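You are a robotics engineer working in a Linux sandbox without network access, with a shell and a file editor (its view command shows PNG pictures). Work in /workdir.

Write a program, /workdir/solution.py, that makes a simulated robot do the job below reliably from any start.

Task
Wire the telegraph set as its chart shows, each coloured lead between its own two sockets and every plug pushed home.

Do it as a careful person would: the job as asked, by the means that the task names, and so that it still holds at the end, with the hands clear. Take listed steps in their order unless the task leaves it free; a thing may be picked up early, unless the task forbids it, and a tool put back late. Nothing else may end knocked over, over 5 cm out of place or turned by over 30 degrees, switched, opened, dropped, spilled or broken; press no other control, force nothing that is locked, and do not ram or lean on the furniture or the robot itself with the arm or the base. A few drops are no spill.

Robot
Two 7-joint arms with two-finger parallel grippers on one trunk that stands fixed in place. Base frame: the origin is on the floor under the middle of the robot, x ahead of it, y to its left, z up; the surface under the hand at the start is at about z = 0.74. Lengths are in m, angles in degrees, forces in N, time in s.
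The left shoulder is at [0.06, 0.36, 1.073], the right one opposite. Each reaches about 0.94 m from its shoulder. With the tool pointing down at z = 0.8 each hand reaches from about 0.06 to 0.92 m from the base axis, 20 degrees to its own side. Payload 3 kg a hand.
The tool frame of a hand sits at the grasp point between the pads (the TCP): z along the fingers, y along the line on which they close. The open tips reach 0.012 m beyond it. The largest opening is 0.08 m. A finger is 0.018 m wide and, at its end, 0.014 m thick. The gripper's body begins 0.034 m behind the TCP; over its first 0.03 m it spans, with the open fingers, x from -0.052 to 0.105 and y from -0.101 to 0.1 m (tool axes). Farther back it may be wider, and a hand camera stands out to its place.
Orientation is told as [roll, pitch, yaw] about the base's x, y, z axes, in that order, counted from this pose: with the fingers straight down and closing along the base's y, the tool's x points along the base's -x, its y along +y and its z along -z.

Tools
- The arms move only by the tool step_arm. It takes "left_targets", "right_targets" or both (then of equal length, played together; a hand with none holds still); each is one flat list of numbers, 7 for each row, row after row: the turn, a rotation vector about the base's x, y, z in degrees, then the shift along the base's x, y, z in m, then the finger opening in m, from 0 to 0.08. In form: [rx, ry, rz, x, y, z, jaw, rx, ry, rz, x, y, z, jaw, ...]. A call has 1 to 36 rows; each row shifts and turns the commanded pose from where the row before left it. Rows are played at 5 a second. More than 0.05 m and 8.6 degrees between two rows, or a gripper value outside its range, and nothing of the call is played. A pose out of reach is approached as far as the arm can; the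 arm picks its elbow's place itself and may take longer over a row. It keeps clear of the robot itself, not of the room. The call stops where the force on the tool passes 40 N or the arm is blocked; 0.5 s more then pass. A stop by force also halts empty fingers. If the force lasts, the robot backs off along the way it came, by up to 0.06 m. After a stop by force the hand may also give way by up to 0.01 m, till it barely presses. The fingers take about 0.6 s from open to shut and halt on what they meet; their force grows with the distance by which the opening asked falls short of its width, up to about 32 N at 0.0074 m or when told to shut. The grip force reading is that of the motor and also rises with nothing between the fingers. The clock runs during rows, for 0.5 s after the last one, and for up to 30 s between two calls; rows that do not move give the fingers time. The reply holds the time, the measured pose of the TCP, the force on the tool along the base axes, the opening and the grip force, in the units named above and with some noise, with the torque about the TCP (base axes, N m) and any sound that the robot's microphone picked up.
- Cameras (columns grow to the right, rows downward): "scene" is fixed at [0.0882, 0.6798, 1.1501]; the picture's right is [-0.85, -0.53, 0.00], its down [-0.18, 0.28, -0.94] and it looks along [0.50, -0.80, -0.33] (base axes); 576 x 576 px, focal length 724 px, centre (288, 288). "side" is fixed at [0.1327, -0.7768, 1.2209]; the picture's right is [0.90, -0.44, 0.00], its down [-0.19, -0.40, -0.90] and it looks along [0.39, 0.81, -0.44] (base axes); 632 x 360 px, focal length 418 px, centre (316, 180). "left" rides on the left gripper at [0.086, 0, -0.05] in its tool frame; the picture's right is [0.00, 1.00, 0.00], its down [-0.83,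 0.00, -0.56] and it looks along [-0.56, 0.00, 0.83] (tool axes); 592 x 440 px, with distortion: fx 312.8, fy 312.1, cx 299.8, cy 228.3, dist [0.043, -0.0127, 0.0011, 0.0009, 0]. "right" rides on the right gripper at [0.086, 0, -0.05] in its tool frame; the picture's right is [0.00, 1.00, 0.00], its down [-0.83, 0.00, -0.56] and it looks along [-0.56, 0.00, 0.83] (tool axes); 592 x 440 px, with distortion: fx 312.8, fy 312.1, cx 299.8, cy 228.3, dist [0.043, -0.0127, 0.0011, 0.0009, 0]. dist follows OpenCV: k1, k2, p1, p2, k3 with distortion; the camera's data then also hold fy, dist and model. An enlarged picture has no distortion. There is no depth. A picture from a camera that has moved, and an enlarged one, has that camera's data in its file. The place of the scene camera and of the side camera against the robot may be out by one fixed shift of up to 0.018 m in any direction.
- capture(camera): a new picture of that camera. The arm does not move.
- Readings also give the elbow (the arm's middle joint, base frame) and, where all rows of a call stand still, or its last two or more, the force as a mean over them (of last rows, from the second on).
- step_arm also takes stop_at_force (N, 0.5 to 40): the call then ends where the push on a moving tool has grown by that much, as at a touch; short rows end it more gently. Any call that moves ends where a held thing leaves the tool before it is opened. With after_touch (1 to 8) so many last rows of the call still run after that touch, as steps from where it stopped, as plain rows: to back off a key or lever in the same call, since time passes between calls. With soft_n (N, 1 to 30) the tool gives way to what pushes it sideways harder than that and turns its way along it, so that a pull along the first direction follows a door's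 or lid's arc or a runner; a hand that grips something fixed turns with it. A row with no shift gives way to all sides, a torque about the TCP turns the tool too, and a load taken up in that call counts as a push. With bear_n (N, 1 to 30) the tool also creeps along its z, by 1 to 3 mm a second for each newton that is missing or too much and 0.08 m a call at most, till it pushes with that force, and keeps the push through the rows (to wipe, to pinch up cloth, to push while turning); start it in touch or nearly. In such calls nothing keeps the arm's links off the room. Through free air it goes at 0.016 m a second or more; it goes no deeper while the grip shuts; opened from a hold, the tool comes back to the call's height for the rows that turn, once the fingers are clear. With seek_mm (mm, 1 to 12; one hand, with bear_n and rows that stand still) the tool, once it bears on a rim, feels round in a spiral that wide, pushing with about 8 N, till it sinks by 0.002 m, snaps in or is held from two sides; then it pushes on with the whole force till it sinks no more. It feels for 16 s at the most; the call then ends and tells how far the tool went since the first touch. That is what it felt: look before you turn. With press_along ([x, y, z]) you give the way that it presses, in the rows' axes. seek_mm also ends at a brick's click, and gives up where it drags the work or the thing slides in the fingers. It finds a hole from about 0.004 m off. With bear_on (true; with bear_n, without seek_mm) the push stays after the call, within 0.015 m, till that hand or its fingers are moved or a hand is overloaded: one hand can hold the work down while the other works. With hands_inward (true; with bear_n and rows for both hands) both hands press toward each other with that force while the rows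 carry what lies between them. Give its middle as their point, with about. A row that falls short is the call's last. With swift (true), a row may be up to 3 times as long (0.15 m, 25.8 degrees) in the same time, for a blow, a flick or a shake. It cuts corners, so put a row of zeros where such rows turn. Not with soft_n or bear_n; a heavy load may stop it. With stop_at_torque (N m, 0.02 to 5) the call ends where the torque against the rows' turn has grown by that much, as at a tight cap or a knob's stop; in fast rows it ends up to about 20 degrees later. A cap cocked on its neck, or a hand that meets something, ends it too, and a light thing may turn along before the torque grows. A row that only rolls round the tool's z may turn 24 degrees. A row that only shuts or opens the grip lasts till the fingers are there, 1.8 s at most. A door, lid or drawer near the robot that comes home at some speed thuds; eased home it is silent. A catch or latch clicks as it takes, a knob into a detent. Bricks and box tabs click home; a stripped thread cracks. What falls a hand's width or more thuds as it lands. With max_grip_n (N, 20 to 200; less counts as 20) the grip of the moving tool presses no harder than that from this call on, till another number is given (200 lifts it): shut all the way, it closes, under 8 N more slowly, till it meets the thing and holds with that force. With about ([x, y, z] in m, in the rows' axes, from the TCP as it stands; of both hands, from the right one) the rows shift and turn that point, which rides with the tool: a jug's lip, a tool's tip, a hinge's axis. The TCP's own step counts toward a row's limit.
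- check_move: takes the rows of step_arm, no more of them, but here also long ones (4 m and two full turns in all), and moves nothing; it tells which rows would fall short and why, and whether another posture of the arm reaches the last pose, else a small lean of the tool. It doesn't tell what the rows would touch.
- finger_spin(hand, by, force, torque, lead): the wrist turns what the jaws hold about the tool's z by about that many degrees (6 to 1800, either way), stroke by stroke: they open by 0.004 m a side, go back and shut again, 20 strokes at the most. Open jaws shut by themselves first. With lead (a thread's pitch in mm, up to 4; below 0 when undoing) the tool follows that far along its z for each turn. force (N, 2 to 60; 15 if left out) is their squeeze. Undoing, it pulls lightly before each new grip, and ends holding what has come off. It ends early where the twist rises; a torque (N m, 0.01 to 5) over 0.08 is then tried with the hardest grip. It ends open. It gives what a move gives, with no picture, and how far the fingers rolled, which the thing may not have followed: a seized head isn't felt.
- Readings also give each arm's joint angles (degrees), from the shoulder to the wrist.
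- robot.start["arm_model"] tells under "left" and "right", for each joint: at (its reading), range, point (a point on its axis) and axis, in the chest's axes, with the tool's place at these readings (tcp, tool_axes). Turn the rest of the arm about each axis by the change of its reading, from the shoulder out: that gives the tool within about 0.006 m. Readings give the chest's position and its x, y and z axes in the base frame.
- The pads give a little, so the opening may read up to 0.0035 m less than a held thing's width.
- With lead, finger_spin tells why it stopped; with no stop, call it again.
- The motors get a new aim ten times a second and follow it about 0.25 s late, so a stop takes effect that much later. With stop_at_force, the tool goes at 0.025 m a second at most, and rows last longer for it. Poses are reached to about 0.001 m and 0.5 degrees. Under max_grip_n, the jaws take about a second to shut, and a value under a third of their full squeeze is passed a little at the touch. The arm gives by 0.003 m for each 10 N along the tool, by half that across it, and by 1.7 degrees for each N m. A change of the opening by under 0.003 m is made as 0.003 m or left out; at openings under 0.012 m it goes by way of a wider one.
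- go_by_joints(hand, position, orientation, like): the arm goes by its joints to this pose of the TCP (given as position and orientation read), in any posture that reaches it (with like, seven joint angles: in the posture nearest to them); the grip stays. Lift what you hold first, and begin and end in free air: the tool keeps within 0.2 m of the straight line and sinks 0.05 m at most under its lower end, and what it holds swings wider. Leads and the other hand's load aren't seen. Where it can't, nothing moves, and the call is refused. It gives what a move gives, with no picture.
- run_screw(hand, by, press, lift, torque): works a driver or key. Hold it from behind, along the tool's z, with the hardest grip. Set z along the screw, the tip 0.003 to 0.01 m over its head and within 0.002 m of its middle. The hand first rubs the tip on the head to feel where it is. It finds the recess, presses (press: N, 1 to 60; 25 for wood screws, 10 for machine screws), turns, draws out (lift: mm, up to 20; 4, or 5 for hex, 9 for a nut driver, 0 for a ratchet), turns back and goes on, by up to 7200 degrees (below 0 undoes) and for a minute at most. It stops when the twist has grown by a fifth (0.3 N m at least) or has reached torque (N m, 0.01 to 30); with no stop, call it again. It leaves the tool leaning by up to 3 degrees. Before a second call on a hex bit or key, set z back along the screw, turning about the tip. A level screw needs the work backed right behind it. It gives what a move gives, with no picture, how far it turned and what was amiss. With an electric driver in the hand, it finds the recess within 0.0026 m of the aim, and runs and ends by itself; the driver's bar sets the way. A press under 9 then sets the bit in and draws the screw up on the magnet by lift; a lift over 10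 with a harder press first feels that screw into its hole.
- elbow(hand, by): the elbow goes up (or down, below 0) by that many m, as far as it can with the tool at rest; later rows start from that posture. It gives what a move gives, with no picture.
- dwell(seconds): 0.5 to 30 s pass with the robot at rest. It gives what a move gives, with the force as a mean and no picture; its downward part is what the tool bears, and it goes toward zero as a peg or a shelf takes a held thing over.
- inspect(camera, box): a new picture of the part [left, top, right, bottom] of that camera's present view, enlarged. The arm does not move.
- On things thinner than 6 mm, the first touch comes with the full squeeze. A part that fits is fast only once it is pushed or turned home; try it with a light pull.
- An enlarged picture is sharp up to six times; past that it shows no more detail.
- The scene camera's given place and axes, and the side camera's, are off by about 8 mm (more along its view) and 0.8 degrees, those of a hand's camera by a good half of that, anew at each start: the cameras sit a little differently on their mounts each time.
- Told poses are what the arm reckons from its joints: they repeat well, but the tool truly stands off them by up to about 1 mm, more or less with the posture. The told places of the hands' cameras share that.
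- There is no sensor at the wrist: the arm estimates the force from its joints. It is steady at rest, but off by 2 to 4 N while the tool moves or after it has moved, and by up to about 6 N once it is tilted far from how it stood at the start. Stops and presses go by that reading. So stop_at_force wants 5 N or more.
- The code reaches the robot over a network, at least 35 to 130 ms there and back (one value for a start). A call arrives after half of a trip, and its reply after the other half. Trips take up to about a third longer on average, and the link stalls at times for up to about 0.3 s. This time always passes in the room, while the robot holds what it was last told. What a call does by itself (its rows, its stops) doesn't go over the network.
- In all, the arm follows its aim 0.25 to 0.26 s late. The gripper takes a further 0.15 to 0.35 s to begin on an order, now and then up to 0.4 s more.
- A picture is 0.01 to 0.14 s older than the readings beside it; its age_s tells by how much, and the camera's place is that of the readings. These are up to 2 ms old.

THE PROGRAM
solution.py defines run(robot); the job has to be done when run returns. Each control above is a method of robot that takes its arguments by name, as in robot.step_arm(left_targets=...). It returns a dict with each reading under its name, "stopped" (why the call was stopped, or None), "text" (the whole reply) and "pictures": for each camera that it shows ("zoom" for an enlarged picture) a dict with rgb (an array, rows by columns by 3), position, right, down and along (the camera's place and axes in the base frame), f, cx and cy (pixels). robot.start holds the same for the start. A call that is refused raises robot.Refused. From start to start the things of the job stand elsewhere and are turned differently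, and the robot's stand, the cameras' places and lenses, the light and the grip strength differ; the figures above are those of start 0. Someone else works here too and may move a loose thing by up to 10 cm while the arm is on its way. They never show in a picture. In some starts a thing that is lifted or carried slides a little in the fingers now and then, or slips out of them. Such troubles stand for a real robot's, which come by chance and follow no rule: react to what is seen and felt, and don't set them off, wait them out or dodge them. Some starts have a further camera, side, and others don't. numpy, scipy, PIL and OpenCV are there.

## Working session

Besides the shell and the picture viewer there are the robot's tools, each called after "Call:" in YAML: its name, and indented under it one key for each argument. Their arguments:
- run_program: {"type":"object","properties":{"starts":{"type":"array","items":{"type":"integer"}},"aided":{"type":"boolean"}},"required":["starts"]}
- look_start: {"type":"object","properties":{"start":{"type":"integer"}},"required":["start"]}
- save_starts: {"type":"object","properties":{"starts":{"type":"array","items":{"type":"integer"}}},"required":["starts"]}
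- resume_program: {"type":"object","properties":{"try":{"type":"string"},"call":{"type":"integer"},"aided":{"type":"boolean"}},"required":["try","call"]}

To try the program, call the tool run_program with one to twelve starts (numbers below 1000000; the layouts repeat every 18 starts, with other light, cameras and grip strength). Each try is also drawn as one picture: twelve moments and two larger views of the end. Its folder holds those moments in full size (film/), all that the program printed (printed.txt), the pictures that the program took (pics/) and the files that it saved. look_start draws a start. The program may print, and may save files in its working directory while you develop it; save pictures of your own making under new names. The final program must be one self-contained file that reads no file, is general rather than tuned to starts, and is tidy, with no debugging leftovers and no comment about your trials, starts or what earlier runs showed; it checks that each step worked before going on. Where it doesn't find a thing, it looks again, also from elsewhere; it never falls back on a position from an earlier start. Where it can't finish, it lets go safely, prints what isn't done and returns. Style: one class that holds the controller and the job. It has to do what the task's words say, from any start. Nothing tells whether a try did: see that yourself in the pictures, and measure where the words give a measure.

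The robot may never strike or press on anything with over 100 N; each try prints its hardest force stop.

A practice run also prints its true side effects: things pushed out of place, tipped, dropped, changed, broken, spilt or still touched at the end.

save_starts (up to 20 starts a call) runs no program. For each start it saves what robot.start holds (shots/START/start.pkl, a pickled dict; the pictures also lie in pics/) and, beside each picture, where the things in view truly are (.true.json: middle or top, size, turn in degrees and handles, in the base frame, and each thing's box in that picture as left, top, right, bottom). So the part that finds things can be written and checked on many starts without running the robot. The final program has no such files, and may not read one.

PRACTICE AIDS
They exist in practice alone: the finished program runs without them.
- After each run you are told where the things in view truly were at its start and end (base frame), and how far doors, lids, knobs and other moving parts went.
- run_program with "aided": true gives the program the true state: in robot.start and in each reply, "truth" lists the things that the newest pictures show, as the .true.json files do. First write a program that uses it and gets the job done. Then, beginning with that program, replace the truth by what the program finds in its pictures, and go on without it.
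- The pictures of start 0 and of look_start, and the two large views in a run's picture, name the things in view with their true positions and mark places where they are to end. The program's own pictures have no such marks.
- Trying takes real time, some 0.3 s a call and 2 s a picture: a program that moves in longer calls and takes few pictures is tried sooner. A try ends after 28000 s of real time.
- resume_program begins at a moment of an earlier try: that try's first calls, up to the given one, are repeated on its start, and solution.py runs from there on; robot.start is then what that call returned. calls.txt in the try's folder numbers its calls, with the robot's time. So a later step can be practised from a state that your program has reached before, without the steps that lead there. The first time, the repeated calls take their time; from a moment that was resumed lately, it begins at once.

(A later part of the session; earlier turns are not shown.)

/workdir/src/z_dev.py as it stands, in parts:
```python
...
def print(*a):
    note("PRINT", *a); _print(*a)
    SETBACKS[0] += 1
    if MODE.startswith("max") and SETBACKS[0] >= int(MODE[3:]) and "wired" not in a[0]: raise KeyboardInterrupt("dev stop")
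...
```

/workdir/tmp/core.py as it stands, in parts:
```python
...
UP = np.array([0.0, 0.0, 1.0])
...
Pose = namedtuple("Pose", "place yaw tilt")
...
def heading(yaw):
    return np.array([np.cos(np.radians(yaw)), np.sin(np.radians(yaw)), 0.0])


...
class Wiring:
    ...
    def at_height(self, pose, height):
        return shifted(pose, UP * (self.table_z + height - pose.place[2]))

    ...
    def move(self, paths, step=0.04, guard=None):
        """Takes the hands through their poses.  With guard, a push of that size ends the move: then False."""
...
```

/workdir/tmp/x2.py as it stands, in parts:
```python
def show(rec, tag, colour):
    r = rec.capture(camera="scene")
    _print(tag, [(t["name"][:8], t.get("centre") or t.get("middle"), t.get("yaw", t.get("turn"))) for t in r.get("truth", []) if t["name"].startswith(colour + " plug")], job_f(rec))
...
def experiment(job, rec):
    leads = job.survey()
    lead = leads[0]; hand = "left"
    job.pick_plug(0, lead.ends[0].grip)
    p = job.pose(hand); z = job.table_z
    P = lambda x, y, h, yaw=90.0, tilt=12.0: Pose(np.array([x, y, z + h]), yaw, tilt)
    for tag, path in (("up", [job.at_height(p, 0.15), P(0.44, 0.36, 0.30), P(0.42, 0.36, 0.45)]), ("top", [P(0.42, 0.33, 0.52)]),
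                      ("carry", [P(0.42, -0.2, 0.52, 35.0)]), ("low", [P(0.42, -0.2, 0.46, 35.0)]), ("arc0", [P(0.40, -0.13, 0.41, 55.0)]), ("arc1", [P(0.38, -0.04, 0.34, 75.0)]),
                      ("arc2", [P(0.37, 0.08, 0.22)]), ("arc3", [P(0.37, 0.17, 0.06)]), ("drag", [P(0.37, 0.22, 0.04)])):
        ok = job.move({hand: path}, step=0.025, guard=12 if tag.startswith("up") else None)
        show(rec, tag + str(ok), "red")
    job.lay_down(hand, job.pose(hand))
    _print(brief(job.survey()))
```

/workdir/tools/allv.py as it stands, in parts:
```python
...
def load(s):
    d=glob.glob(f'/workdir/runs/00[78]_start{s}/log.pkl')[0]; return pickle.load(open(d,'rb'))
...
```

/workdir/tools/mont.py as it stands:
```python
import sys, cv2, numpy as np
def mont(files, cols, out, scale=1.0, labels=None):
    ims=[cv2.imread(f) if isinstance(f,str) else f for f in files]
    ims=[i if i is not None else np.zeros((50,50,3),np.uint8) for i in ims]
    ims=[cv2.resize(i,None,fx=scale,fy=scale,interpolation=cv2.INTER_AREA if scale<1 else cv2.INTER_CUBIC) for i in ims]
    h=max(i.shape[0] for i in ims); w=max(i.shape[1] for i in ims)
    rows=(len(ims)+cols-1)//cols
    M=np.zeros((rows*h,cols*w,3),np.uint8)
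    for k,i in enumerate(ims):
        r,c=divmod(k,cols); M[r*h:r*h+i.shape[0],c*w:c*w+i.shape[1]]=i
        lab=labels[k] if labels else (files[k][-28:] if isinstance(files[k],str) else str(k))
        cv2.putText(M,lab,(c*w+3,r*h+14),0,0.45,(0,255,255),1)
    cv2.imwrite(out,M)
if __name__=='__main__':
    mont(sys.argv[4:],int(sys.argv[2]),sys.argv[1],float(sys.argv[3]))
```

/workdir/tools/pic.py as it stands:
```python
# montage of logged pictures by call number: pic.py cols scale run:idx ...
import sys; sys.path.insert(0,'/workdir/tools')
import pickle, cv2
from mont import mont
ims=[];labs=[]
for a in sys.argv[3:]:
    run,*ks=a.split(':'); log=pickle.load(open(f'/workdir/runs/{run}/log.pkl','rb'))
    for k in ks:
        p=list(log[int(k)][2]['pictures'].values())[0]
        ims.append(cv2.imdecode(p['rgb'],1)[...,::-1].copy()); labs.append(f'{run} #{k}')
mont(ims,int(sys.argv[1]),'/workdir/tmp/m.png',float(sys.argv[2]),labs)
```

Call:
resume_program:
  try: "014_start3"
  call: 168
  aided: true

```text
start 3: the program ran to its end; ended at 258 s after 21 calls; force stops 0; side effects: tg red a is still touched; picture: runs/017_start3/film.png
truly, at the start (base frame, m): red lead middle [0.503, 0.03, 0.743]; red plug middle [0.504, 0.268, 0.747], turned 0.0 degrees; red plug middle [0.502, -0.208, 0.747], turned 180.0 degrees; yellow lead middle [0.392, -0.12, 0.743]; yellow plug middle [0.409, 0.117, 0.747], turned -4.0 degrees; yellow plug middle [0.382, -0.358, 0.747], turned 177.0 degrees; blue lead middle [0.443, -0.024, 0.743]; blue plug middle [0.425, 0.213, 0.747], turned 2.0 degrees; blue plug middle [0.459, -0.262, 0.747], turned -175.0 degrees; green lead middle [0.423, 0.066, 0.744]; green plug middle [0.462, 0.3, 0.747],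 turned -8.0 degrees; green plug middle [0.351, -0.156, 0.747], turned 147.0 degrees; telegraph set middle [0.639, 0.004, 0.813], turned -96.0 degrees; new wheel middle [0.53, -0.485, 0.772], turned -90.0 degrees; wiring chart middle [0.843, -0.028, 0.873], turned -89.0 degrees; lens tube middle [0.605, 0.465, 0.8], turned -90.0 degrees
truly, at the end (base frame, m): red lead middle [0.366, -0.225, 1.056]; red plug middle [0.424, -0.165, 1.251], turned -51.0 degrees; red plug middle [0.353, -0.256, 0.82], turned 133.0 degrees; yellow lead middle [0.392, -0.12, 0.743]; yellow plug middle [0.408, 0.117, 0.747], turned -4.0 degrees; yellow plug middle [0.381, -0.358, 0.747], turned 177.0 degrees; blue lead middle [0.427, -0.122, 0.759]; blue plug middle [0.555, -0.082, 0.774], turned -96.0 degrees; blue plug middle [0.542, -0.211, 0.774], turned -96.0 degrees; green lead middle [0.42, 0.065, 0.744]; green plug middle [0.459, 0.299, 0.747], turned -12.0 degrees; green plug middle [0.35, -0.159, 0.747], turned 148.0 degrees; new wheel middle [0.53, -0.485, 0.772], turned -90.0 degrees; wheel stand middle [0.57, -0.485, 0.756], turned -90.0 degrees; thumb nut middle [0.555, -0.614, 0.82], turned -90.0 degrees; spring barrel middle [0.555, -0.657, 0.786], turned -90.0 degrees
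upTrue [('red plug', [0.42, 0.365, 1.182], 0.0), ('red plug', [0.442, 0.214, 0.764], -177.0)] ([1.7, -1.1, -1.2], 0.0125)
topTrue [('red plug', [0.42, 0.335, 1.25], 0.0), ('red plug', [0.422, 0.21, 0.823], -179.0)] ([1.7, 0.3, -0.7], 0.0125)
Traceback (most recent call last):
  File "solution.py", line 1234, in run
    if "experiment" in globals(): experiment(job, rec)
                                  ~~~~~~~~~~^^^^^^^^^^
  File "solution.py", line 1260, in experiment
    ok = job.move({hand: path}, step=0.025, guard=12 if tag.startswith("up") else None)
  File "solution.py", line 453, in move
    raise RuntimeError(f"the {hand} arm fell short")
RuntimeError: the left arm fell short

steps:
```

```bash
cd /workdir && tail -16 runs/017_start3/trace.txt | grep '#' | cut -c1-330 | tail -2; python3 - <<'EOF'
import pickle
for r in ('016_start3','017_start3'):
    log=pickle.load(open(f'runs/{r}/log.pkl','rb'))
    for n,k,rep in log[-8:]:
        if n=='step_arm': print(rep['left_position'],rep['left_joint angles'],rep['left_elbow'],rep['right_elbow'])
s=pickle.load(open('shots/0/start.pkl','rb'))
for k,v in s['arm_model']['left'].items(): print(k,v)
EOF
```

```text
      #20 capture {'camera': 'scene'}
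      #21 t258.3  l [0.4204, -0.1685, 1.2584] [-0.2, -11.5, 38.3] F[1.2, -0.3, 0.7] o0.0128  left hand out of reach, approached as far as the arm can: row 21 (row 21: the arm would meet the other arm; short by 0.008 m and 1.0 degrees)
[0.4802, 0.3425, 0.7543] [-124.6, -33.7, 140.5, 145.1, 37.3, 17.4, 83.2] [0.2331, 0.2021, 1.3009] [0.011, -0.22, 1.3638]
[0.4402, 0.3597, 1.0395] [-46.1, -40.2, 48.7, 150.3, 20.0, 59.7, 74.8] [-0.008, 0.1999, 1.3491] [0.011, -0.219, 1.364]
[0.4203, 0.361, 1.1588] [-44.0, -48.1, 37.8, 139.7, 16.3, 78.5, 71.4] [-0.043, 0.1901, 1.3319] [0.011, -0.219, 1.364]
[0.4192, 0.3594, 1.2786] [-46.7, -44.8, 33.5, 121.0, 11.4, 93.7, 70.7] [-0.0261, 0.2019, 1.3461] [0.011, -0.219, 1.364]
[0.4011, -0.1858, 1.2773] [-102.5, -47.3, 118.3, 24.7, 35.4, 124.2, 116.9] [0.1868, 0.123, 1.258] [0.011, -0.219, 1.364]
[0.4792, 0.3417, 0.7538] [-124.4, -33.7, 140.5, 145.1, 37.1, 17.5, 83.3] [0.2322, 0.2009, 1.2999] [0.0111, -0.2199, 1.3641]
[0.4794, 0.3424, 0.7551] [-123.8, -33.8, 140.1, 145.4, 37.2, 17.1, 83.7] [0.2309, 0.2, 1.3008] [0.0111, -0.2199, 1.3641]
[0.4799, 0.3426, 0.7548] [-123.8, -33.9, 140.1, 145.3, 37.2, 17.2, 83.7] [0.2311, 0.1998, 1.3002] [0.0111, -0.2199, 1.3641]
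[0.4198, 0.3599, 1.1894] [-43.8, -47.5, 36.0, 135.4, 14.5, 82.4, 71.5] [-0.042, 0.1952, 1.3361] [0.0111, -0.2199, 1.3641]
[0.4201, 0.33, 1.2581] [-45.0, -45.9, 36.1, 123.0, 13.3, 93.1, 74.2] [-0.033, 0.1981, 1.3409] [0.0111, -0.2199, 1.3641]
[0.4204, -0.1685, 1.2584] [-73.7, -39.3, 100.5, 64.7, 28.3, 100.4, 76.3] [0.0791, 0.134, 1.3081] [0.0109, -0.2189, 1.3643]
at [17.07, 10.06, 3.77, 111.89, -0.76, 58.05, 21.15]
range [[-164.0, 164.0], [-99.0, 99.0], [-164.0, 164.0], [6.0, 174.0], [-164.0, 164.0], [-33.0, 179.0], [-209.0, 119.0]]
point [[0.06, 0.36, 0.0], [0.06, 0.36, 0.0], [0.1128, 0.3438, 0.3111], [0.1886, 0.3148, 0.2968], [0.5336, 0.1823, 0.1637], [0.5336, 0.1823, 0.1637], [0.6157, 0.1504, 0.0568]]
axis [[0.0, 0.0, -1.0], [0.2935, 0.956, 0.0], [-0.1669, 0.0512, -0.9846], [0.3548, 0.9349, -0.0115], [-0.7914, 0.3068, 0.5288], [0.3613, 0.9324, -0.0003], [-0.0004, 0.0005, 1.0]]
slides [False, False, False, False, False, False, False]
tcp [0.6158, 0.1504, -0.0432]
tool_axes [[-1.0, 0.0005, -0.0004], [0.0005, 1.0, -0.0005], [0.0004, -0.0005, -1.0]]
```

```bash
cd /workdir && python3 - <<'EOF'
s=open('tmp/x2.py').read()
a=s.index('    for tag, path in'); b=s.index('        show(rec')
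s=s[:a]+'''    job.move({"right": [P(0.36, -0.6, 0.28, 0.0, 0.0)]})
    F = np.array([0.40, 0.27, z]); way = -92.0
    Q = lambda d, h, yaw=way: Pose(F + d * heading(yaw) + h * UP, yaw, 12.0)
    for tag, path in (("up", [job.at_height(p, 0.15), Q(0.055, 0.52, 90.0)]), ("wait", [Q(0.055, 0.521, 90.0)]), ("wait", [Q(0.055, 0.52, 90.0)]),
                      ("turn", [Q(0.055, 0.52, y) for y in (45.0, 0.0, -45.0, way)]), ("wait", [Q(0.055, 0.521)]), ("wait", [Q(0.055, 0.52)]),
                      ("low", [Q(0.055, 0.465)]), ("arc0", [Q(0.12, 0.445)]), ("arc1", [Q(0.22, 0.395)]),
                      ("arc2", [Q(0.34, 0.295)]), ("arc3", [Q(0.43, 0.15)]), ("drag", [Q(0.47, 0.04)])):
        ok = job.move({hand: path}, step=0.02, guard=12 if tag.startswith(("up", "low")) else None)
'''+s[b:]
open('tmp/x2.py','w').write(s)
EOF
python3 tools/build.py exp 014_start3:168 tmp/x2.py
```

```text
state [ 0.5764  0.0102  0.7737 -5.7795 -0.1204] {5, 7}
```

Call:
resume_program:
  try: "014_start3"
  call: 168
  aided: true

```text
start 3: the program ran to its end; ended at 298 s after 56 calls; force stops 0; side effects: none; picture: runs/018_start3/film.png
truly, at the start (base frame, m): red lead middle [0.503, 0.03, 0.743]; red plug middle [0.504, 0.268, 0.747], turned 0.0 degrees; red plug middle [0.502, -0.208, 0.747], turned 180.0 degrees; yellow lead middle [0.392, -0.12, 0.743]; yellow plug middle [0.409, 0.117, 0.747], turned -4.0 degrees; yellow plug middle [0.382, -0.358, 0.747], turned 177.0 degrees; blue lead middle [0.443, -0.024, 0.743]; blue plug middle [0.425, 0.213, 0.747], turned 2.0 degrees; blue plug middle [0.459, -0.262, 0.747], turned -175.0 degrees; green lead middle [0.423, 0.066, 0.744]; green plug middle [0.462, 0.3, 0.747], turned -8.0 degrees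; green plug middle [0.351, -0.156, 0.747], turned 147.0 degrees; telegraph set middle [0.639, 0.004, 0.813], turned -96.0 degrees; new wheel middle [0.53, -0.485, 0.772], turned -90.0 degrees; wiring chart middle [0.843, -0.028, 0.873], turned -89.0 degrees; lens tube middle [0.605, 0.465, 0.8], turned -90.0 degrees
truly, at the end (base frame, m): red lead middle [0.392, 0.033, 0.747]; red plug middle [0.378, -0.202, 0.75], turned 172.0 degrees; red plug middle [0.403, 0.271, 0.747], turned -3.0 degrees; yellow lead middle [0.392, -0.12, 0.743]; yellow plug middle [0.408, 0.117, 0.747], turned -4.0 degrees; yellow plug middle [0.381, -0.359, 0.747], turned 176.0 degrees; blue lead middle [0.427, -0.121, 0.758]; blue plug middle [0.555, -0.082, 0.774], turned -96.0 degrees; blue plug middle [0.542, -0.211, 0.774], turned -96.0 degrees; green lead middle [0.42, 0.065, 0.743]; green plug middle [0.459, 0.299, 0.747], turned -12.0 degrees; green plug middle [0.35, -0.159, 0.747], turned 149.0 degrees; swivel mirror middle [0.494, 0.465, 0.784], turned -75.0 degrees; knurled nut middle [0.405, 0.42, 0.747], turned -90.0 degrees; new wheel middle [0.53, -0.485, 0.772], turned -90.0 degrees; brass column middle [0.4, 0.505, 0.757], turned -90.0 degrees
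upTrue [('red plug', [0.4, 0.33, 1.251], 0.0), ('red plug', [0.408, 0.269, 0.816], -179.0)] ([1.1, 0.3, -1.0], 0.0125)
waitTrue [('red plug', [0.4, 0.329, 1.253], 0.0), ('red plug', [0.369, 0.252, 0.819], 179.0)] ([1.0, 0.3, -0.2], 0.0125)
waitTrue [('red plug', [0.4, 0.33, 1.251], 0.0), ('red plug', [0.394, 0.253, 0.817], -179.0)] ([0.4, 0.5, 0.9], 0.0125)
turnTrue [('red plug', [0.398, 0.211, 1.251], 179.0), ('red plug', [0.427, 0.285, 0.816], 0.0)] ([2.5, -0.1, -0.8], 0.0125)
waitTrue [('red plug', [0.398, 0.211, 1.253], 178.0), ('red plug', [0.39, 0.279, 0.816], 2.0)] ([1.1, -0.6, 0.2], 0.0125)
waitTrue [('red plug', [0.398, 0.21, 1.251], 178.0), ('red plug', [0.381, 0.274, 0.815], 2.0)] ([1.3, -0.5, 0.4], 0.0125)
lowTrue [('red plug', [0.398, 0.211, 1.197], 179.0), ('red plug', [0.4, 0.28, 0.765], 2.0)] ([3.0, -3.0, 1.2], 0.0125)
arc0True [('red plug', [0.396, 0.146, 1.176], 178.0), ('red plug', [0.406, 0.282, 0.764], 2.0)] ([0.2, 1.0, -0.5], 0.0125)
arc1True [('red plug', [0.392, 0.046, 1.126], 178.0), ('red plug', [0.401, 0.253, 0.751], 9.0)] ([1.4, 0.2, 0.7], 0.0125)
arc2True [('red plug', [0.389, -0.075, 1.025], 178.0), ('red plug', [0.402, 0.25, 0.747], 5.0)] ([0.8, 2.1, 1.3], 0.0125)
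arc3True [('red plug', [0.385, -0.163, 0.881], 179.0), ('red plug', [0.404, 0.251, 0.747], 3.0)] ([0.4, -0.2, 1.3], 0.0125)
dragTrue [('red plug', [0.384, -0.204, 0.771], 178.0), ('red plug', [0.405, 0.268, 0.747], -5.0)] ([3.1, 0.8, 0.5], 0.0125)
(<red cov  [[0.402 0.268] 87 m0.98 L480 l -0.05] [[ 0.379 -0.201] -91 m0.96 L480 r 1.04]>, <yellow cov{np.int64(0)}  [[0.406 0.114] 87 m0.94 L485 l 1.13] [[ 0.383 -0.359] -94 m0.92 L485 r -0.07]>, <green cov{np.int64(0)}  [[0.456 0.298] 79 m0.98 L485 l -0.06] [[ 0.35  -0.158] -122 m0.89 L485 NOGRIP]>)
steps:
```

```bash
cd /workdir; python3 tools/pic.py 3 0.75 014_start5:216:229 014_start3:455 014_start6:168 && cp tmp/m.png tmp/m1.png && python3 tools/r2.py 014_start5:101:147:307 014_start6:154:185:203
```

```text
(no output)
```

View /workdir/tmp/m1.png

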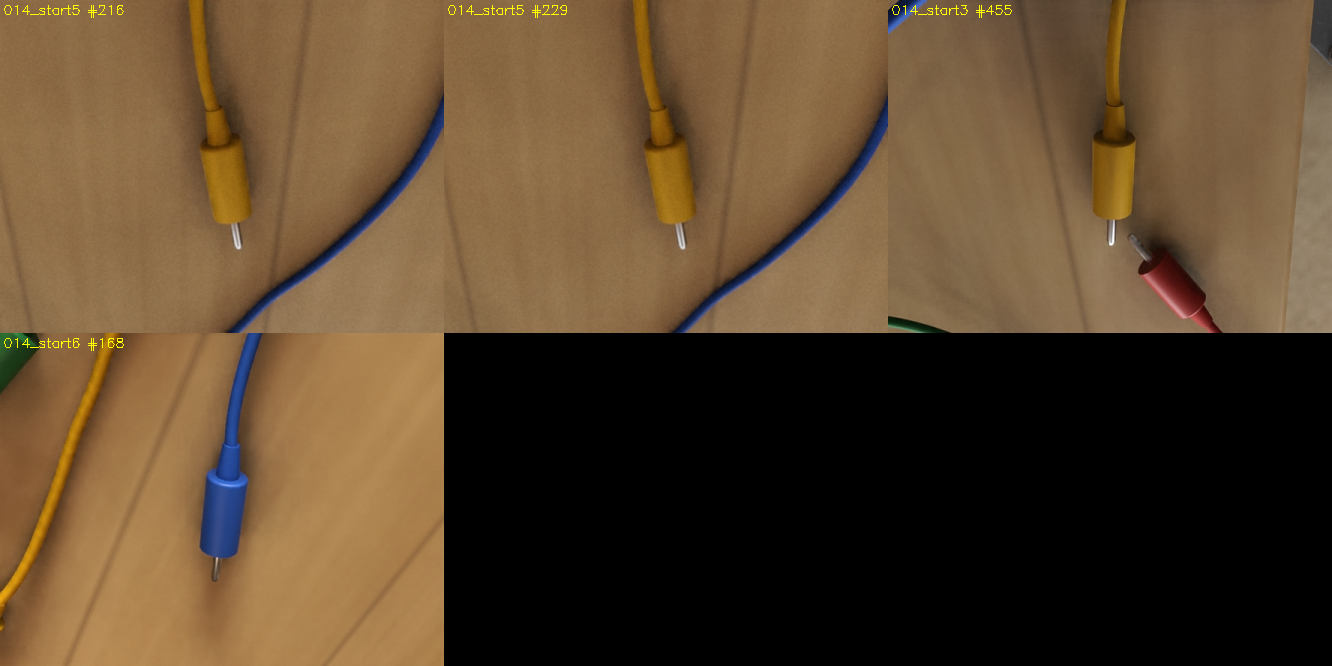

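View /workdir/tmp/o.png

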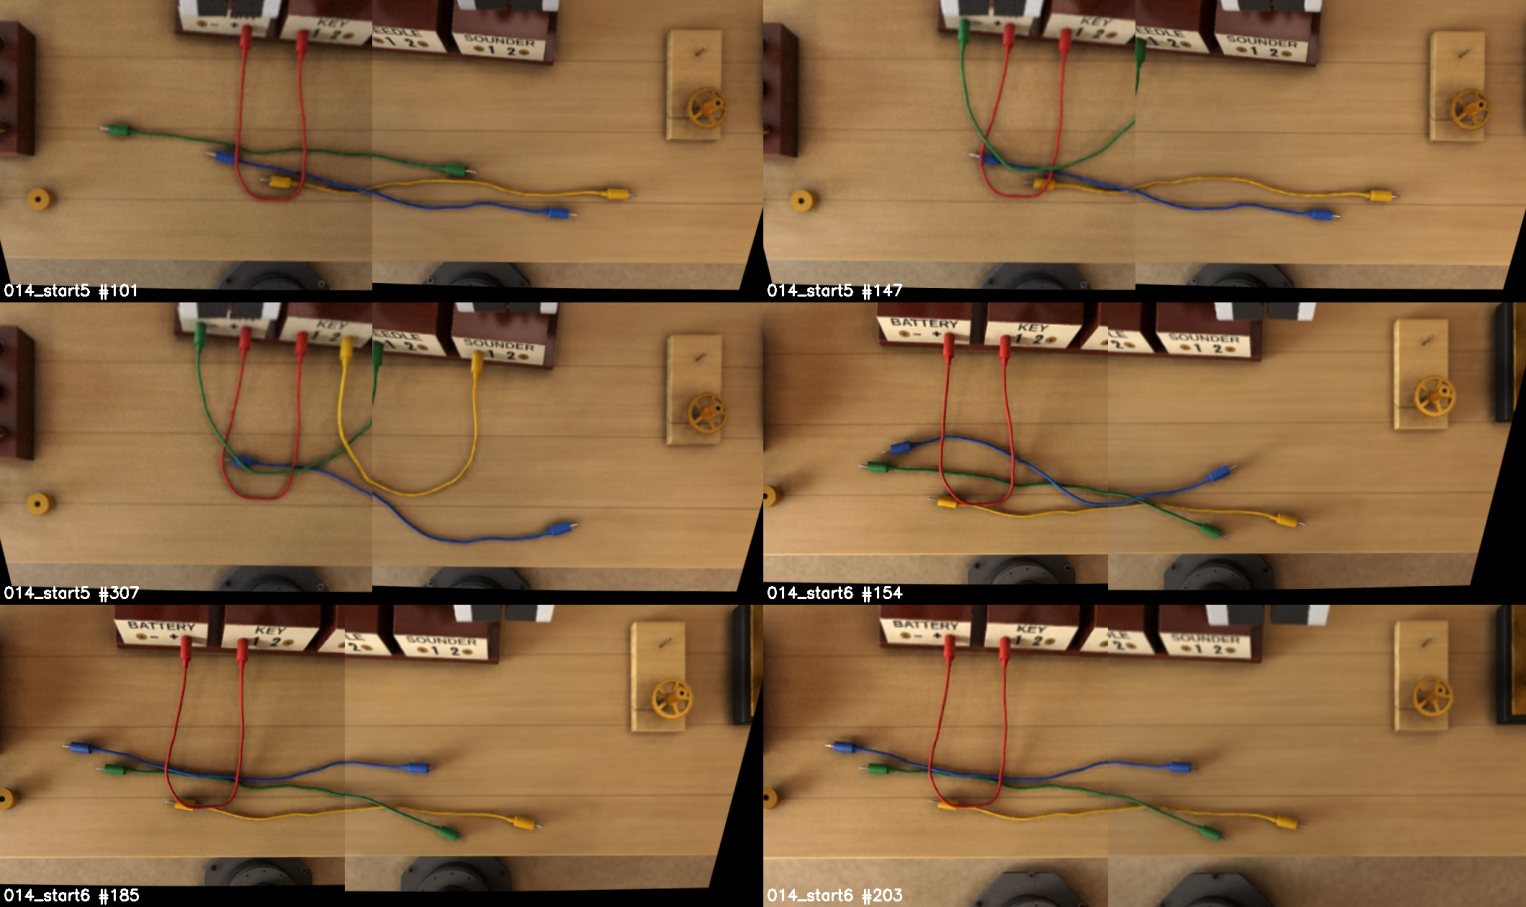

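```bash
cd /workdir && wc -l src/*.py && cat src/a_head.py
```

```text
  241 src/a_head.py
  130 src/b_table.py
  781 src/c_class.py
   91 src/z_dev.py
 1243 total
"""Wires the telegraph set as its chart shows.

The robot finds the set and calibrates both hand cameras on its sockets, reads the chart, and then
works lead by lead: it maps the table, frees plugs that cannot be gripped where they lie, lifts a
lead by both plugs and pushes them home.  It looks again after every step and goes on from what it
sees.  Lengths are in m, angles in degrees, forces in N.
"""

from collections import namedtuple
from itertools import combinations, product
from types import SimpleNamespace

import cv2
import numpy as np
from scipy.optimize import least_squares, minimize
from scipy.sparse import coo_matrix
from scipy.sparse.csgraph import dijkstra
from scipy.spatial.transform import Rotation

SIDE = {"left": 1, "right": -1}
OTHER = {"left": "right", "right": "left"}
UP = np.array([0.0, 0.0, 1.0])

# The leads' colours, and their log(R/G), log(B/G) less that of the wooden table.
COLOURS = ("red", "yellow", "green", "blue")
CHROMA = np.array([[1.15, 0.2], [0.1, -1.4], [-1.05, -0.28], [-0.75, 1.13]])
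COLOUR_FLOOR = np.array([0.3, 0.25, 0.3, 0.48])

# The set.  Its frame lies in the middle of the row of sockets: x into the set, y to the left.
SOCKET_NAMES = ("BATTERY -", "BATTERY +", "KEY 1", "KEY 2", "NEEDLE 1", "NEEDLE 2", "SOUNDER 1", "SOUNDER 2")
BOX_PITCH = 0.130
SOCKET_Y = np.array([(1.5 - k // 2) * BOX_PITCH + (0.5 - k % 2) * 0.058 for k in range(8)])
SOCKET_HEIGHT = 0.034
SET_DEPTH, SET_HALF_WIDTH = 0.125, 0.265

# A lead.
PIN, BARREL, SLEEVE = 0.014, 0.026, 0.010
BARREL_RADIUS = 0.007
CABLE = 0.43
CABLE_TOP = 0.0045     # fingertips this high above the table do not catch a cable that lies on it

# The hand.
TILT = 12.0            # forward lean with a plug, which keeps the gripper's body off the set's top
OPENING = 0.026
GRIP_BEHIND = 0.005    # of the TCP behind the middle of the barrel
TIP_DROP = 0.0136      # of the fingertips below the TCP
SAFE_HEIGHT = 0.18     # of the TCP above the table, clear of everything that stands on it

CELL = 0.001           # of the table maps

Pose = namedtuple("Pose", "place yaw tilt")
Plug = namedtuple("Plug", "place yaw match")
Grip = namedtuple("Grip", "cost hand pose")


# ---------------------------------------------------------------------------------- geometry

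def heading(yaw):
    return np.array([np.cos(np.radians(yaw)), np.sin(np.radians(yaw)), 0.0])


def yaw_of(vector):
    return np.degrees(np.arctan2(vector[1], vector[0]))


def wrap(angle):
    return (angle + 180.0) % 360.0 - 180.0


def turn_of(pose):
    """Turn of a hand, whose frame has x ahead, y to the left and z up while the fingers point down."""
    return Rotation.from_euler("yz", [-pose.tilt, pose.yaw], degrees=True)


def shifted(pose, by):
    return pose._replace(place=pose.place + by)


def grid(*axes):
    return np.array(list(product(*axes)), float)


def spread(place, yaw, offsets):
    """Level offsets (ahead, to the left) from a place with a heading, as points."""
    return place + offsets[:, :1] * heading(yaw) + offsets[:, 1:] * heading(yaw + 90)


def set_points(set_pose, points):
    """Points of the set's frame in the base frame; set_pose is x, y, z, yaw and the slope of the row."""
    return set_pose[:3] + Rotation.from_euler("xz", set_pose[[4, 3]], degrees=True).apply(points)


def socket_places(set_pose):
    return set_points(set_pose, np.outer(SOCKET_Y, [0, 1, 0]))


# What the gripper covers as seen from above, relative to the TCP.
FINGERS = grid(np.arange(-0.010, 0.0111, 0.003), np.arange(-0.028, 0.0281, 0.004))
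CAMERA = grid(np.arange(-0.125, -0.04, 0.01), [-0.022, 0.0, 0.022])
BODY = np.vstack([grid([-0.04, -0.01, 0.018], np.linspace(-0.101, 0.101, 15)), grid([0.043], [-0.017, 0.017]), CAMERA])


# ---------------------------------------------------------------------------------- pictures

def camera_axes(picture):
    left, _, right = np.linalg.svd(np.array([picture["right"], picture["down"], picture["along"]], float))
    return left @ right


def remounted(view, mount):
    """The view with a correction of its camera's mount: a shift and a turn in the hand's frame."""
    centre = view.told_centre + view.hand_turn @ mount[:3]
    axes = Rotation.from_rotvec(view.hand_turn @ mount[3:]).apply(view.told_axes)
    return SimpleNamespace(**{**vars(view), "centre": centre, "axes": axes})


def project(view, points):
    pixels = (points - view.centre) @ (view.lens @ view.axes).T
    return pixels[..., :2] / pixels[..., 2:]


def rectify(view, image, corner, across, down, size):
    """The image of a view on a plane grid with the given corner and steps."""
    homography = view.lens @ view.axes @ np.column_stack([across, down, corner - view.centre])
    return cv2.warpPerspective(image, homography, size, flags=cv2.INTER_LINEAR | cv2.WARP_INVERSE_MAP)


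def silhouette(view, points):
    """Mask of the convex body with these corners."""
    mask = np.zeros(view.rgb.shape[:2], np.uint8)
    cv2.fillConvexPoly(mask, cv2.convexHull(project(view, points).round().astype(np.int32)), 1)
    return mask


def disc(diameter):
    return cv2.getStructuringElement(cv2.MORPH_ELLIPSE, (diameter, diameter))


def chroma_of(rgb):
    smooth = cv2.GaussianBlur(rgb.astype(np.float32), (0, 0), 0.6) + 4
    return np.log(smooth[..., [0, 2]] / smooth[..., [1]])


def colour_scores(rgb, table_chroma):
    """For each lead colour, how far a pixel's chroma lies on the way from the table's (0) to it (1)."""
    chroma = chroma_of(rgb) - table_chroma
    scale = (CHROMA ** 2).sum(1)
    along, aside = chroma @ CHROMA.T / scale, chroma @ (CHROMA[:, ::-1] * [1, -1]).T / scale
    return (along - 0.7 * np.abs(aside)).astype(np.float32)


def colour_labels(scores):
    """Index of the lead colour that each pixel has, or -1."""
    excess = scores - COLOUR_FLOOR
    return np.where(excess.max(-1) > 0, excess.argmax(-1), -1)


def peak(response):
    """Height and place (column, row) of the maximum; a maximum on the border has no height."""
    _, height, _, (col, row) = cv2.minMaxLoc(response)
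    if not (0 < col < response.shape[1] - 1 and 0 < row < response.shape[0] - 1):
        return 0.0, np.array([col, row], float)
    lines = response[row, col - 1:col + 2], response[row - 1:row + 2, col]
    return height, np.array([col, row]) + [0.5 * (a - c) / (a - 2 * b + c - 1e-9) for a, b, c in lines]


# ---------------------------------------------------------------------------------- the set and its chart

def search_set(view, socket_z):
    """Best match of the four light panels in a view, and the set's pose for it."""
    step = 0.004
    y, z = np.meshgrid(np.arange(-0.272, 0.2721, step), np.arange(0.040, -0.0281, -step))
    across = np.clip((0.055 - np.abs(y % BOX_PITCH - BOX_PITCH / 2)) / step + 0.5, 0, 1) * (np.abs(y) < 2 * BOX_PITCH)
    panels = (across * np.clip((0.023 - np.abs(z - 0.0065)) / step + 0.5, 0, 1)).astype(np.float32)
    light = cv2.GaussianBlur(np.sqrt(view.rgb[..., 1].astype(np.float32)), (0, 0), 1.0)
    best = 0.0, None
    for yaw, x in product(np.arange(-36, 36.1, 2), np.arange(0.42, 0.92, 0.005)):
        left = heading(yaw + 90)
        corner = np.array([x, 0, socket_z + 0.040]) - 0.6 * left
        strip = rectify(view, light, corner, step * left, -step * UP, (301, len(panels)))
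        response = cv2.matchTemplate(strip, panels, cv2.TM_CCOEFF_NORMED)[0]
        if response.max() > best[0]:
            middle = corner + (response.argmax() * step + 0.272) * left
            best = response.max(), np.array([middle[0], middle[1], socket_z, yaw, 0.0])
    return best


def find_rings(view, set_pose, sockets, reach):
    """Pixels of the brass rings that show within reach of where these sockets are expected."""
    step, half = 0.00025, 36
    radius = np.hypot(*np.mgrid[-half:half + 1, -half:half + 1]) * step
    ring = np.where(radius < 0.002, -0.2, np.clip((radius - 0.007) / 0.0005 + 0.5, 0, 1)).astype(np.float32)
    light = view.rgb[..., 1:].astype(np.float32).sum(-1)
    margin = int(reach / step)
    size = 2 * (margin + half) + 1
    across, down = step * heading(set_pose[3] + 90), -step * UP
    found = {}
    for socket in sockets:
        place = socket_places(set_pose)[socket]
        patch = rectify(view, light, place - (margin + half) * (across + down), across, down, (size, size))
        match, (col, row) = peak(cv2.matchTemplate(patch, ring, cv2.TM_CCOEFF_NORMED))
        pixel = project(view, place + (col - margin) * across + (row - margin) * down)
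        if match > 0.8 and np.all((pixel > 14) & (pixel < np.array(light.shape[::-1]) - 14)):
            found[socket] = pixel
    return found


def chart_dots(view, table_chroma):
    """Round dots of the leads' colours on light paper, as rows of column, row, radius and colour."""
    labels = colour_labels(colour_scores(view.rgb, table_chroma) - [0.0, 0.08, 0.0, 0.1])
    light = view.rgb.min(-1)
    paper = (labels < 0) & (light > 0.55 * cv2.dilate(light, disc(25))) & (light > 45)
    around = np.array([heading(angle)[:2] for angle in range(0, 360, 10)])
    dots = []
    for colour in range(len(COLOURS)):
        depth = cv2.distanceTransform((labels == colour).astype(np.uint8), cv2.DIST_L2, cv2.DIST_MASK_PRECISE)
        tops = (depth >= cv2.dilate(depth, disc(15))) & (depth > 2.5)
        for centre in cv2.connectedComponentsWithStats(cv2.dilate(tops.astype(np.uint8), disc(5)))[3][1:]:
            radius = cv2.getRectSubPix(depth, (3, 3), tuple(centre)).max()
            cols, rows = (centre + around * (1.4 * radius + 2)).round().astype(int).T
            inside = (cols >= 0) & (cols < light.shape[1]) & (rows >= 0) & (rows < light.shape[0])
            if inside.all() and paper[rows, cols].mean() > 0.68:
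                dots.append([*centre, radius, colour])
    return np.array(dots).reshape(-1, 4)


def read_chart(view, table_chroma):
    """Colour of each socket, from the chart's row of eight dots, or None."""
    dots = chart_dots(view, table_chroma)
    for first, last in combinations(dots[np.argsort(-dots[:, 0])], 2):
        span = last[:2] - first[:2]
        offsets = dots[:, :2] - first[:2]
        along, aside = offsets @ span / (span @ span), offsets @ [span[1], -span[0]] / (span @ span)
        in_row = (np.abs(aside) < 0.015) & (np.abs(along - 0.5) < 0.51)
        if in_row.sum() != 8:
            continue
        colours = dots[in_row, 3][np.argsort(along[in_row])].astype(int)
        gaps = np.diff(np.sort(along[in_row]))
        if np.array_equal(np.bincount(colours), [2, 2, 2, 2]) and gaps.max() < 2.2 * gaps.min():
            return [int(colour) for colour in colours]
    return None
```

```bash
cd /workdir && cat src/b_table.py
```

```text
# ---------------------------------------------------------------------------------- the leads

def cells_of(table, points):
    """Rows and columns of points in a map of the table."""
    index = ((np.atleast_2d(points) - table.corner)[:, :2] / CELL).round().astype(int)
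    return tuple(np.clip(index, 0, np.array(table.labels.shape) - 1).T)


def place_of(table, cells):
    """Points for rows and columns of a map of the table."""
    return table.corner + CELL * np.asarray(cells, float) @ np.eye(3)[:2]


def distance_to(mask):
    return cv2.distanceTransform((~mask).astype(np.uint8), cv2.DIST_L2, 5) * CELL


def fit_plug(table, colour, near):
    """The plug of this colour that best matches the map within 0.01 of a point."""
    ahead, aside = np.meshgrid(np.arange(-28, 19) * CELL, np.arange(-12, 13) * CELL)
    radius = np.interp(ahead, [-0.0235, -0.0225, -0.0135, -0.0125], [0.002, 0.00275, 0.004, BARREL_RADIUS])
    inside = np.minimum(radius - np.abs(aside), BARREL / 2 - ahead)
    shape = np.clip(inside / 0.0015 + 0.5, 0, 1).astype(np.float32)
    score = np.clip(table.scores[..., colour], COLOUR_FLOOR[colour] - 0.2, 0.75).astype(np.float32)

    def matches(row, col, yaw, margin):
        cos, sin, _ = heading(yaw)
        turn = np.array([[sin, cos], [cos, -sin]])
        warp = np.column_stack([turn, [col, row] - turn @ [28 + margin, 12 + margin]])
        patch = cv2.warpAffine(score, warp, (47 + 2 * margin, 25 + 2 * margin),
                               flags=cv2.INTER_LINEAR | cv2.WARP_INVERSE_MAP, borderMode=cv2.BORDER_REPLICATE)
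        return cv2.matchTemplate(patch, shape, cv2.TM_CCOEFF_NORMED)

    cell = (near - table.corner)[:2] / CELL
    yaw = max(range(0, 360, 12), key=lambda yaw: matches(*cell, yaw, 10).max())
    offset = np.array(cv2.minMaxLoc(matches(*cell, yaw, 10))[3]) - 10.0
    start = np.append(spread(np.append(cell, 0), yaw, offset[None])[0, :2], yaw)
    best = minimize(lambda x: -matches(*x, 0).item(), start, method="Nelder-Mead",
                    options={"initial_simplex": start + np.vstack([np.zeros(3), np.diag([1, 1, 5])]), "xatol": 0.05})
    return Plug(place_of(table, best.x[:2]), wrap(best.x[2]), -best.fun)


def find_plugs(table, colour):
    """Loose plugs of a colour, the best matches first.  A plug counts only with a cable on it."""
    own = (table.labels == colour) & ~table.on_plugged
    filled = cv2.GaussianBlur(own.astype(np.float32), (0, 0), 5)
    tops = (filled > 0.5) & (filled >= cv2.dilate(filled, np.ones((21, 21), np.uint8)))
    pieces = cv2.connectedComponents(cv2.dilate((table.labels >= 0).astype(np.uint8), disc(5)))[1]
    thin = own & (filled < 0.45)
    plugs = []
    for cell in cv2.connectedComponentsWithStats(tops.astype(np.uint8))[3][1:, ::-1]:
        plug = fit_plug(table, colour, place_of(table, cell))
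        barrel = spread(plug.place, plug.yaw, grid(np.arange(-0.01, 0.011, 0.002), [-0.004, -0.002, 0, 0.002, 0.004]))
        strength = np.median(table.scores[..., colour][cells_of(table, barrel)])
        if plug.match > 0.68 and strength > 0.52 and all(np.linalg.norm(plug.place - other.place) > 0.011 for other in plugs):
            cable = place_of(table, np.argwhere(thin & (pieces == pieces[cells_of(table, plug.place)])))
            if (np.linalg.norm(cable - plug.place, axis=1) > 0.05).sum() > 15:
                plugs.append(plug)
    return sorted(plugs, key=lambda plug: -plug.match)


def trace_cable(table, colour, start, end=None):
    """Points every 0.005 along a cable from start to end, or else to the farthest place where it shows."""
    labels = table.labels[::2, ::2]
    own = np.clip(table.scores[::2, ::2, colour], 0, 1)
    cost = np.select([labels == colour, labels >= 0, ~table.open[::2, ::2]], [2.0 - own, 4.0, 6.0], 25.0)
    nodes = np.arange(cost.size).reshape(cost.shape)
    pairs = ((nodes[:, :-1], nodes[:, 1:], 1.0), (nodes[:-1], nodes[1:], 1.0),
             (nodes[:-1, :-1], nodes[1:, 1:], 1.414), (nodes[:-1, 1:], nodes[1:, :-1], 1.414))
    first, second = (np.concatenate([pair[k].ravel() for pair in pairs]) for k in (0, 1))
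    weights = np.concatenate([(cost.flat[a] + cost.flat[b]).ravel() * length / 2 for a, b, length in pairs])

    def node(point):
        return nodes[tuple(index[0] // 2 for index in cells_of(table, point))]

    graph = coo_matrix((weights, (first, second)), shape=(cost.size, cost.size))
    effort, before = dijkstra(graph, directed=False, indices=node(start), return_predecessors=True)
    if end is None:
        pieces = cv2.connectedComponents(cv2.dilate((labels >= 0).astype(np.uint8), disc(5)))[1].ravel()
        path = [np.argmax(effort * (labels.ravel() == colour) * (pieces == pieces[node(start)]))]
    else:
        path = [node(end)]
    while before[path[-1]] >= 0:
        path.append(before[path[-1]])
    points = place_of(table, 2 * np.column_stack(np.unravel_index(path[::-1], cost.shape)))
    points[2:-2] = (points[:-4] + points[1:-3] + points[2:-2] + points[3:-1] + points[4:])[:len(points[2:-2])] / 5
    length = np.append(0, np.cumsum(np.linalg.norm(np.diff(points, axis=0), axis=1)))
    return np.column_stack([np.interp(np.arange(0, length[-1] + 0.002, 0.005), length, axis) for axis in points.T])


def fit_held_plug(view, table_chroma, colour):
    """Front of the barrel and upward pitch of a plug between the fingers, from a view in the hand's frame."""
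    image = cv2.GaussianBlur(np.sqrt(view.rgb.astype(np.float32)), (0, 0), 1.5)
    slopes = np.stack([cv2.Sobel(image, cv2.CV_32F, *order, ksize=3) / 8 for order in ((1, 0), (0, 1))], -1)
    own = cv2.blur((colour_labels(colour_scores(view.rgb, table_chroma)) == colour).astype(np.float32), (5, 5))

    def rim(centres, pitch, radius, angles):
        """Pixels on circles round the plug's axis, and the outward directions there."""
        up = np.array([-np.sin(np.radians(pitch)), 0, np.cos(np.radians(pitch))])
        outward = np.outer(np.cos(np.radians(angles)), up) + np.outer(np.sin(np.radians(angles)), [0, 1, 0])
        pixels = project(view, centres[..., None, :] + radius * outward)
        normals = pixels - project(view, centres)[..., None, :]
        cols, rows = np.moveaxis(np.clip(pixels.round(), 0, np.array(own.shape[::-1]) - 1).astype(int), -1, 0)
        return (rows, cols), normals / np.linalg.norm(normals, axis=-1, keepdims=True)

    def edge(*circle):
        cells, normals = rim(*circle)
        contrast = np.linalg.norm(np.einsum("...cd,...d->...c", slopes[cells], normals), axis=-1)
        return (contrast / (contrast + 0.15)).mean(-1)

    def rear_match(rear, pitch):
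        angles = np.linspace(-150, 150, 61)
        return edge(rear, pitch, 0.0069, angles) + 0.3 * own[rim(rear, pitch, 0.0056, angles)[0]].mean(-1)

    def front_of(rear, pitch):
        return rear + BARREL * np.array([np.cos(np.radians(pitch)), 0, np.sin(np.radians(pitch))])

    def front_match(rear, pitch):
        return edge(front_of(rear, pitch), pitch, 0.0069, np.linspace(-50, 50, 31))

    rears = grid(np.arange(-0.020, 0.0041, 0.0008), np.arange(-0.0028, 0.003, 0.0004), np.arange(-0.016, 0.0041, 0.0004))
    rear = rears[np.argmax(np.concatenate([rear_match(part, -TILT) for part in np.array_split(rears, 12)]))]
    pitch = max(np.arange(-28, 15, 0.5), key=lambda pitch: front_match(rear, pitch) - 0.002 * abs(pitch + TILT))
    start = np.append(rear * 1000, pitch)
    best = minimize(lambda x: -rear_match(x[:3] / 1000, x[3]) - 0.5 * front_match(x[:3] / 1000, x[3]), start,
                    method="Nelder-Mead", options={"initial_simplex": start + np.vstack([np.zeros(4), np.diag([0.6, 0.2, 0.3, 1])])})
    rear, pitch = best.x[:3] / 1000, best.x[3]
    return front_of(rear, pitch), pitch, rear_match(rear, pitch)
```

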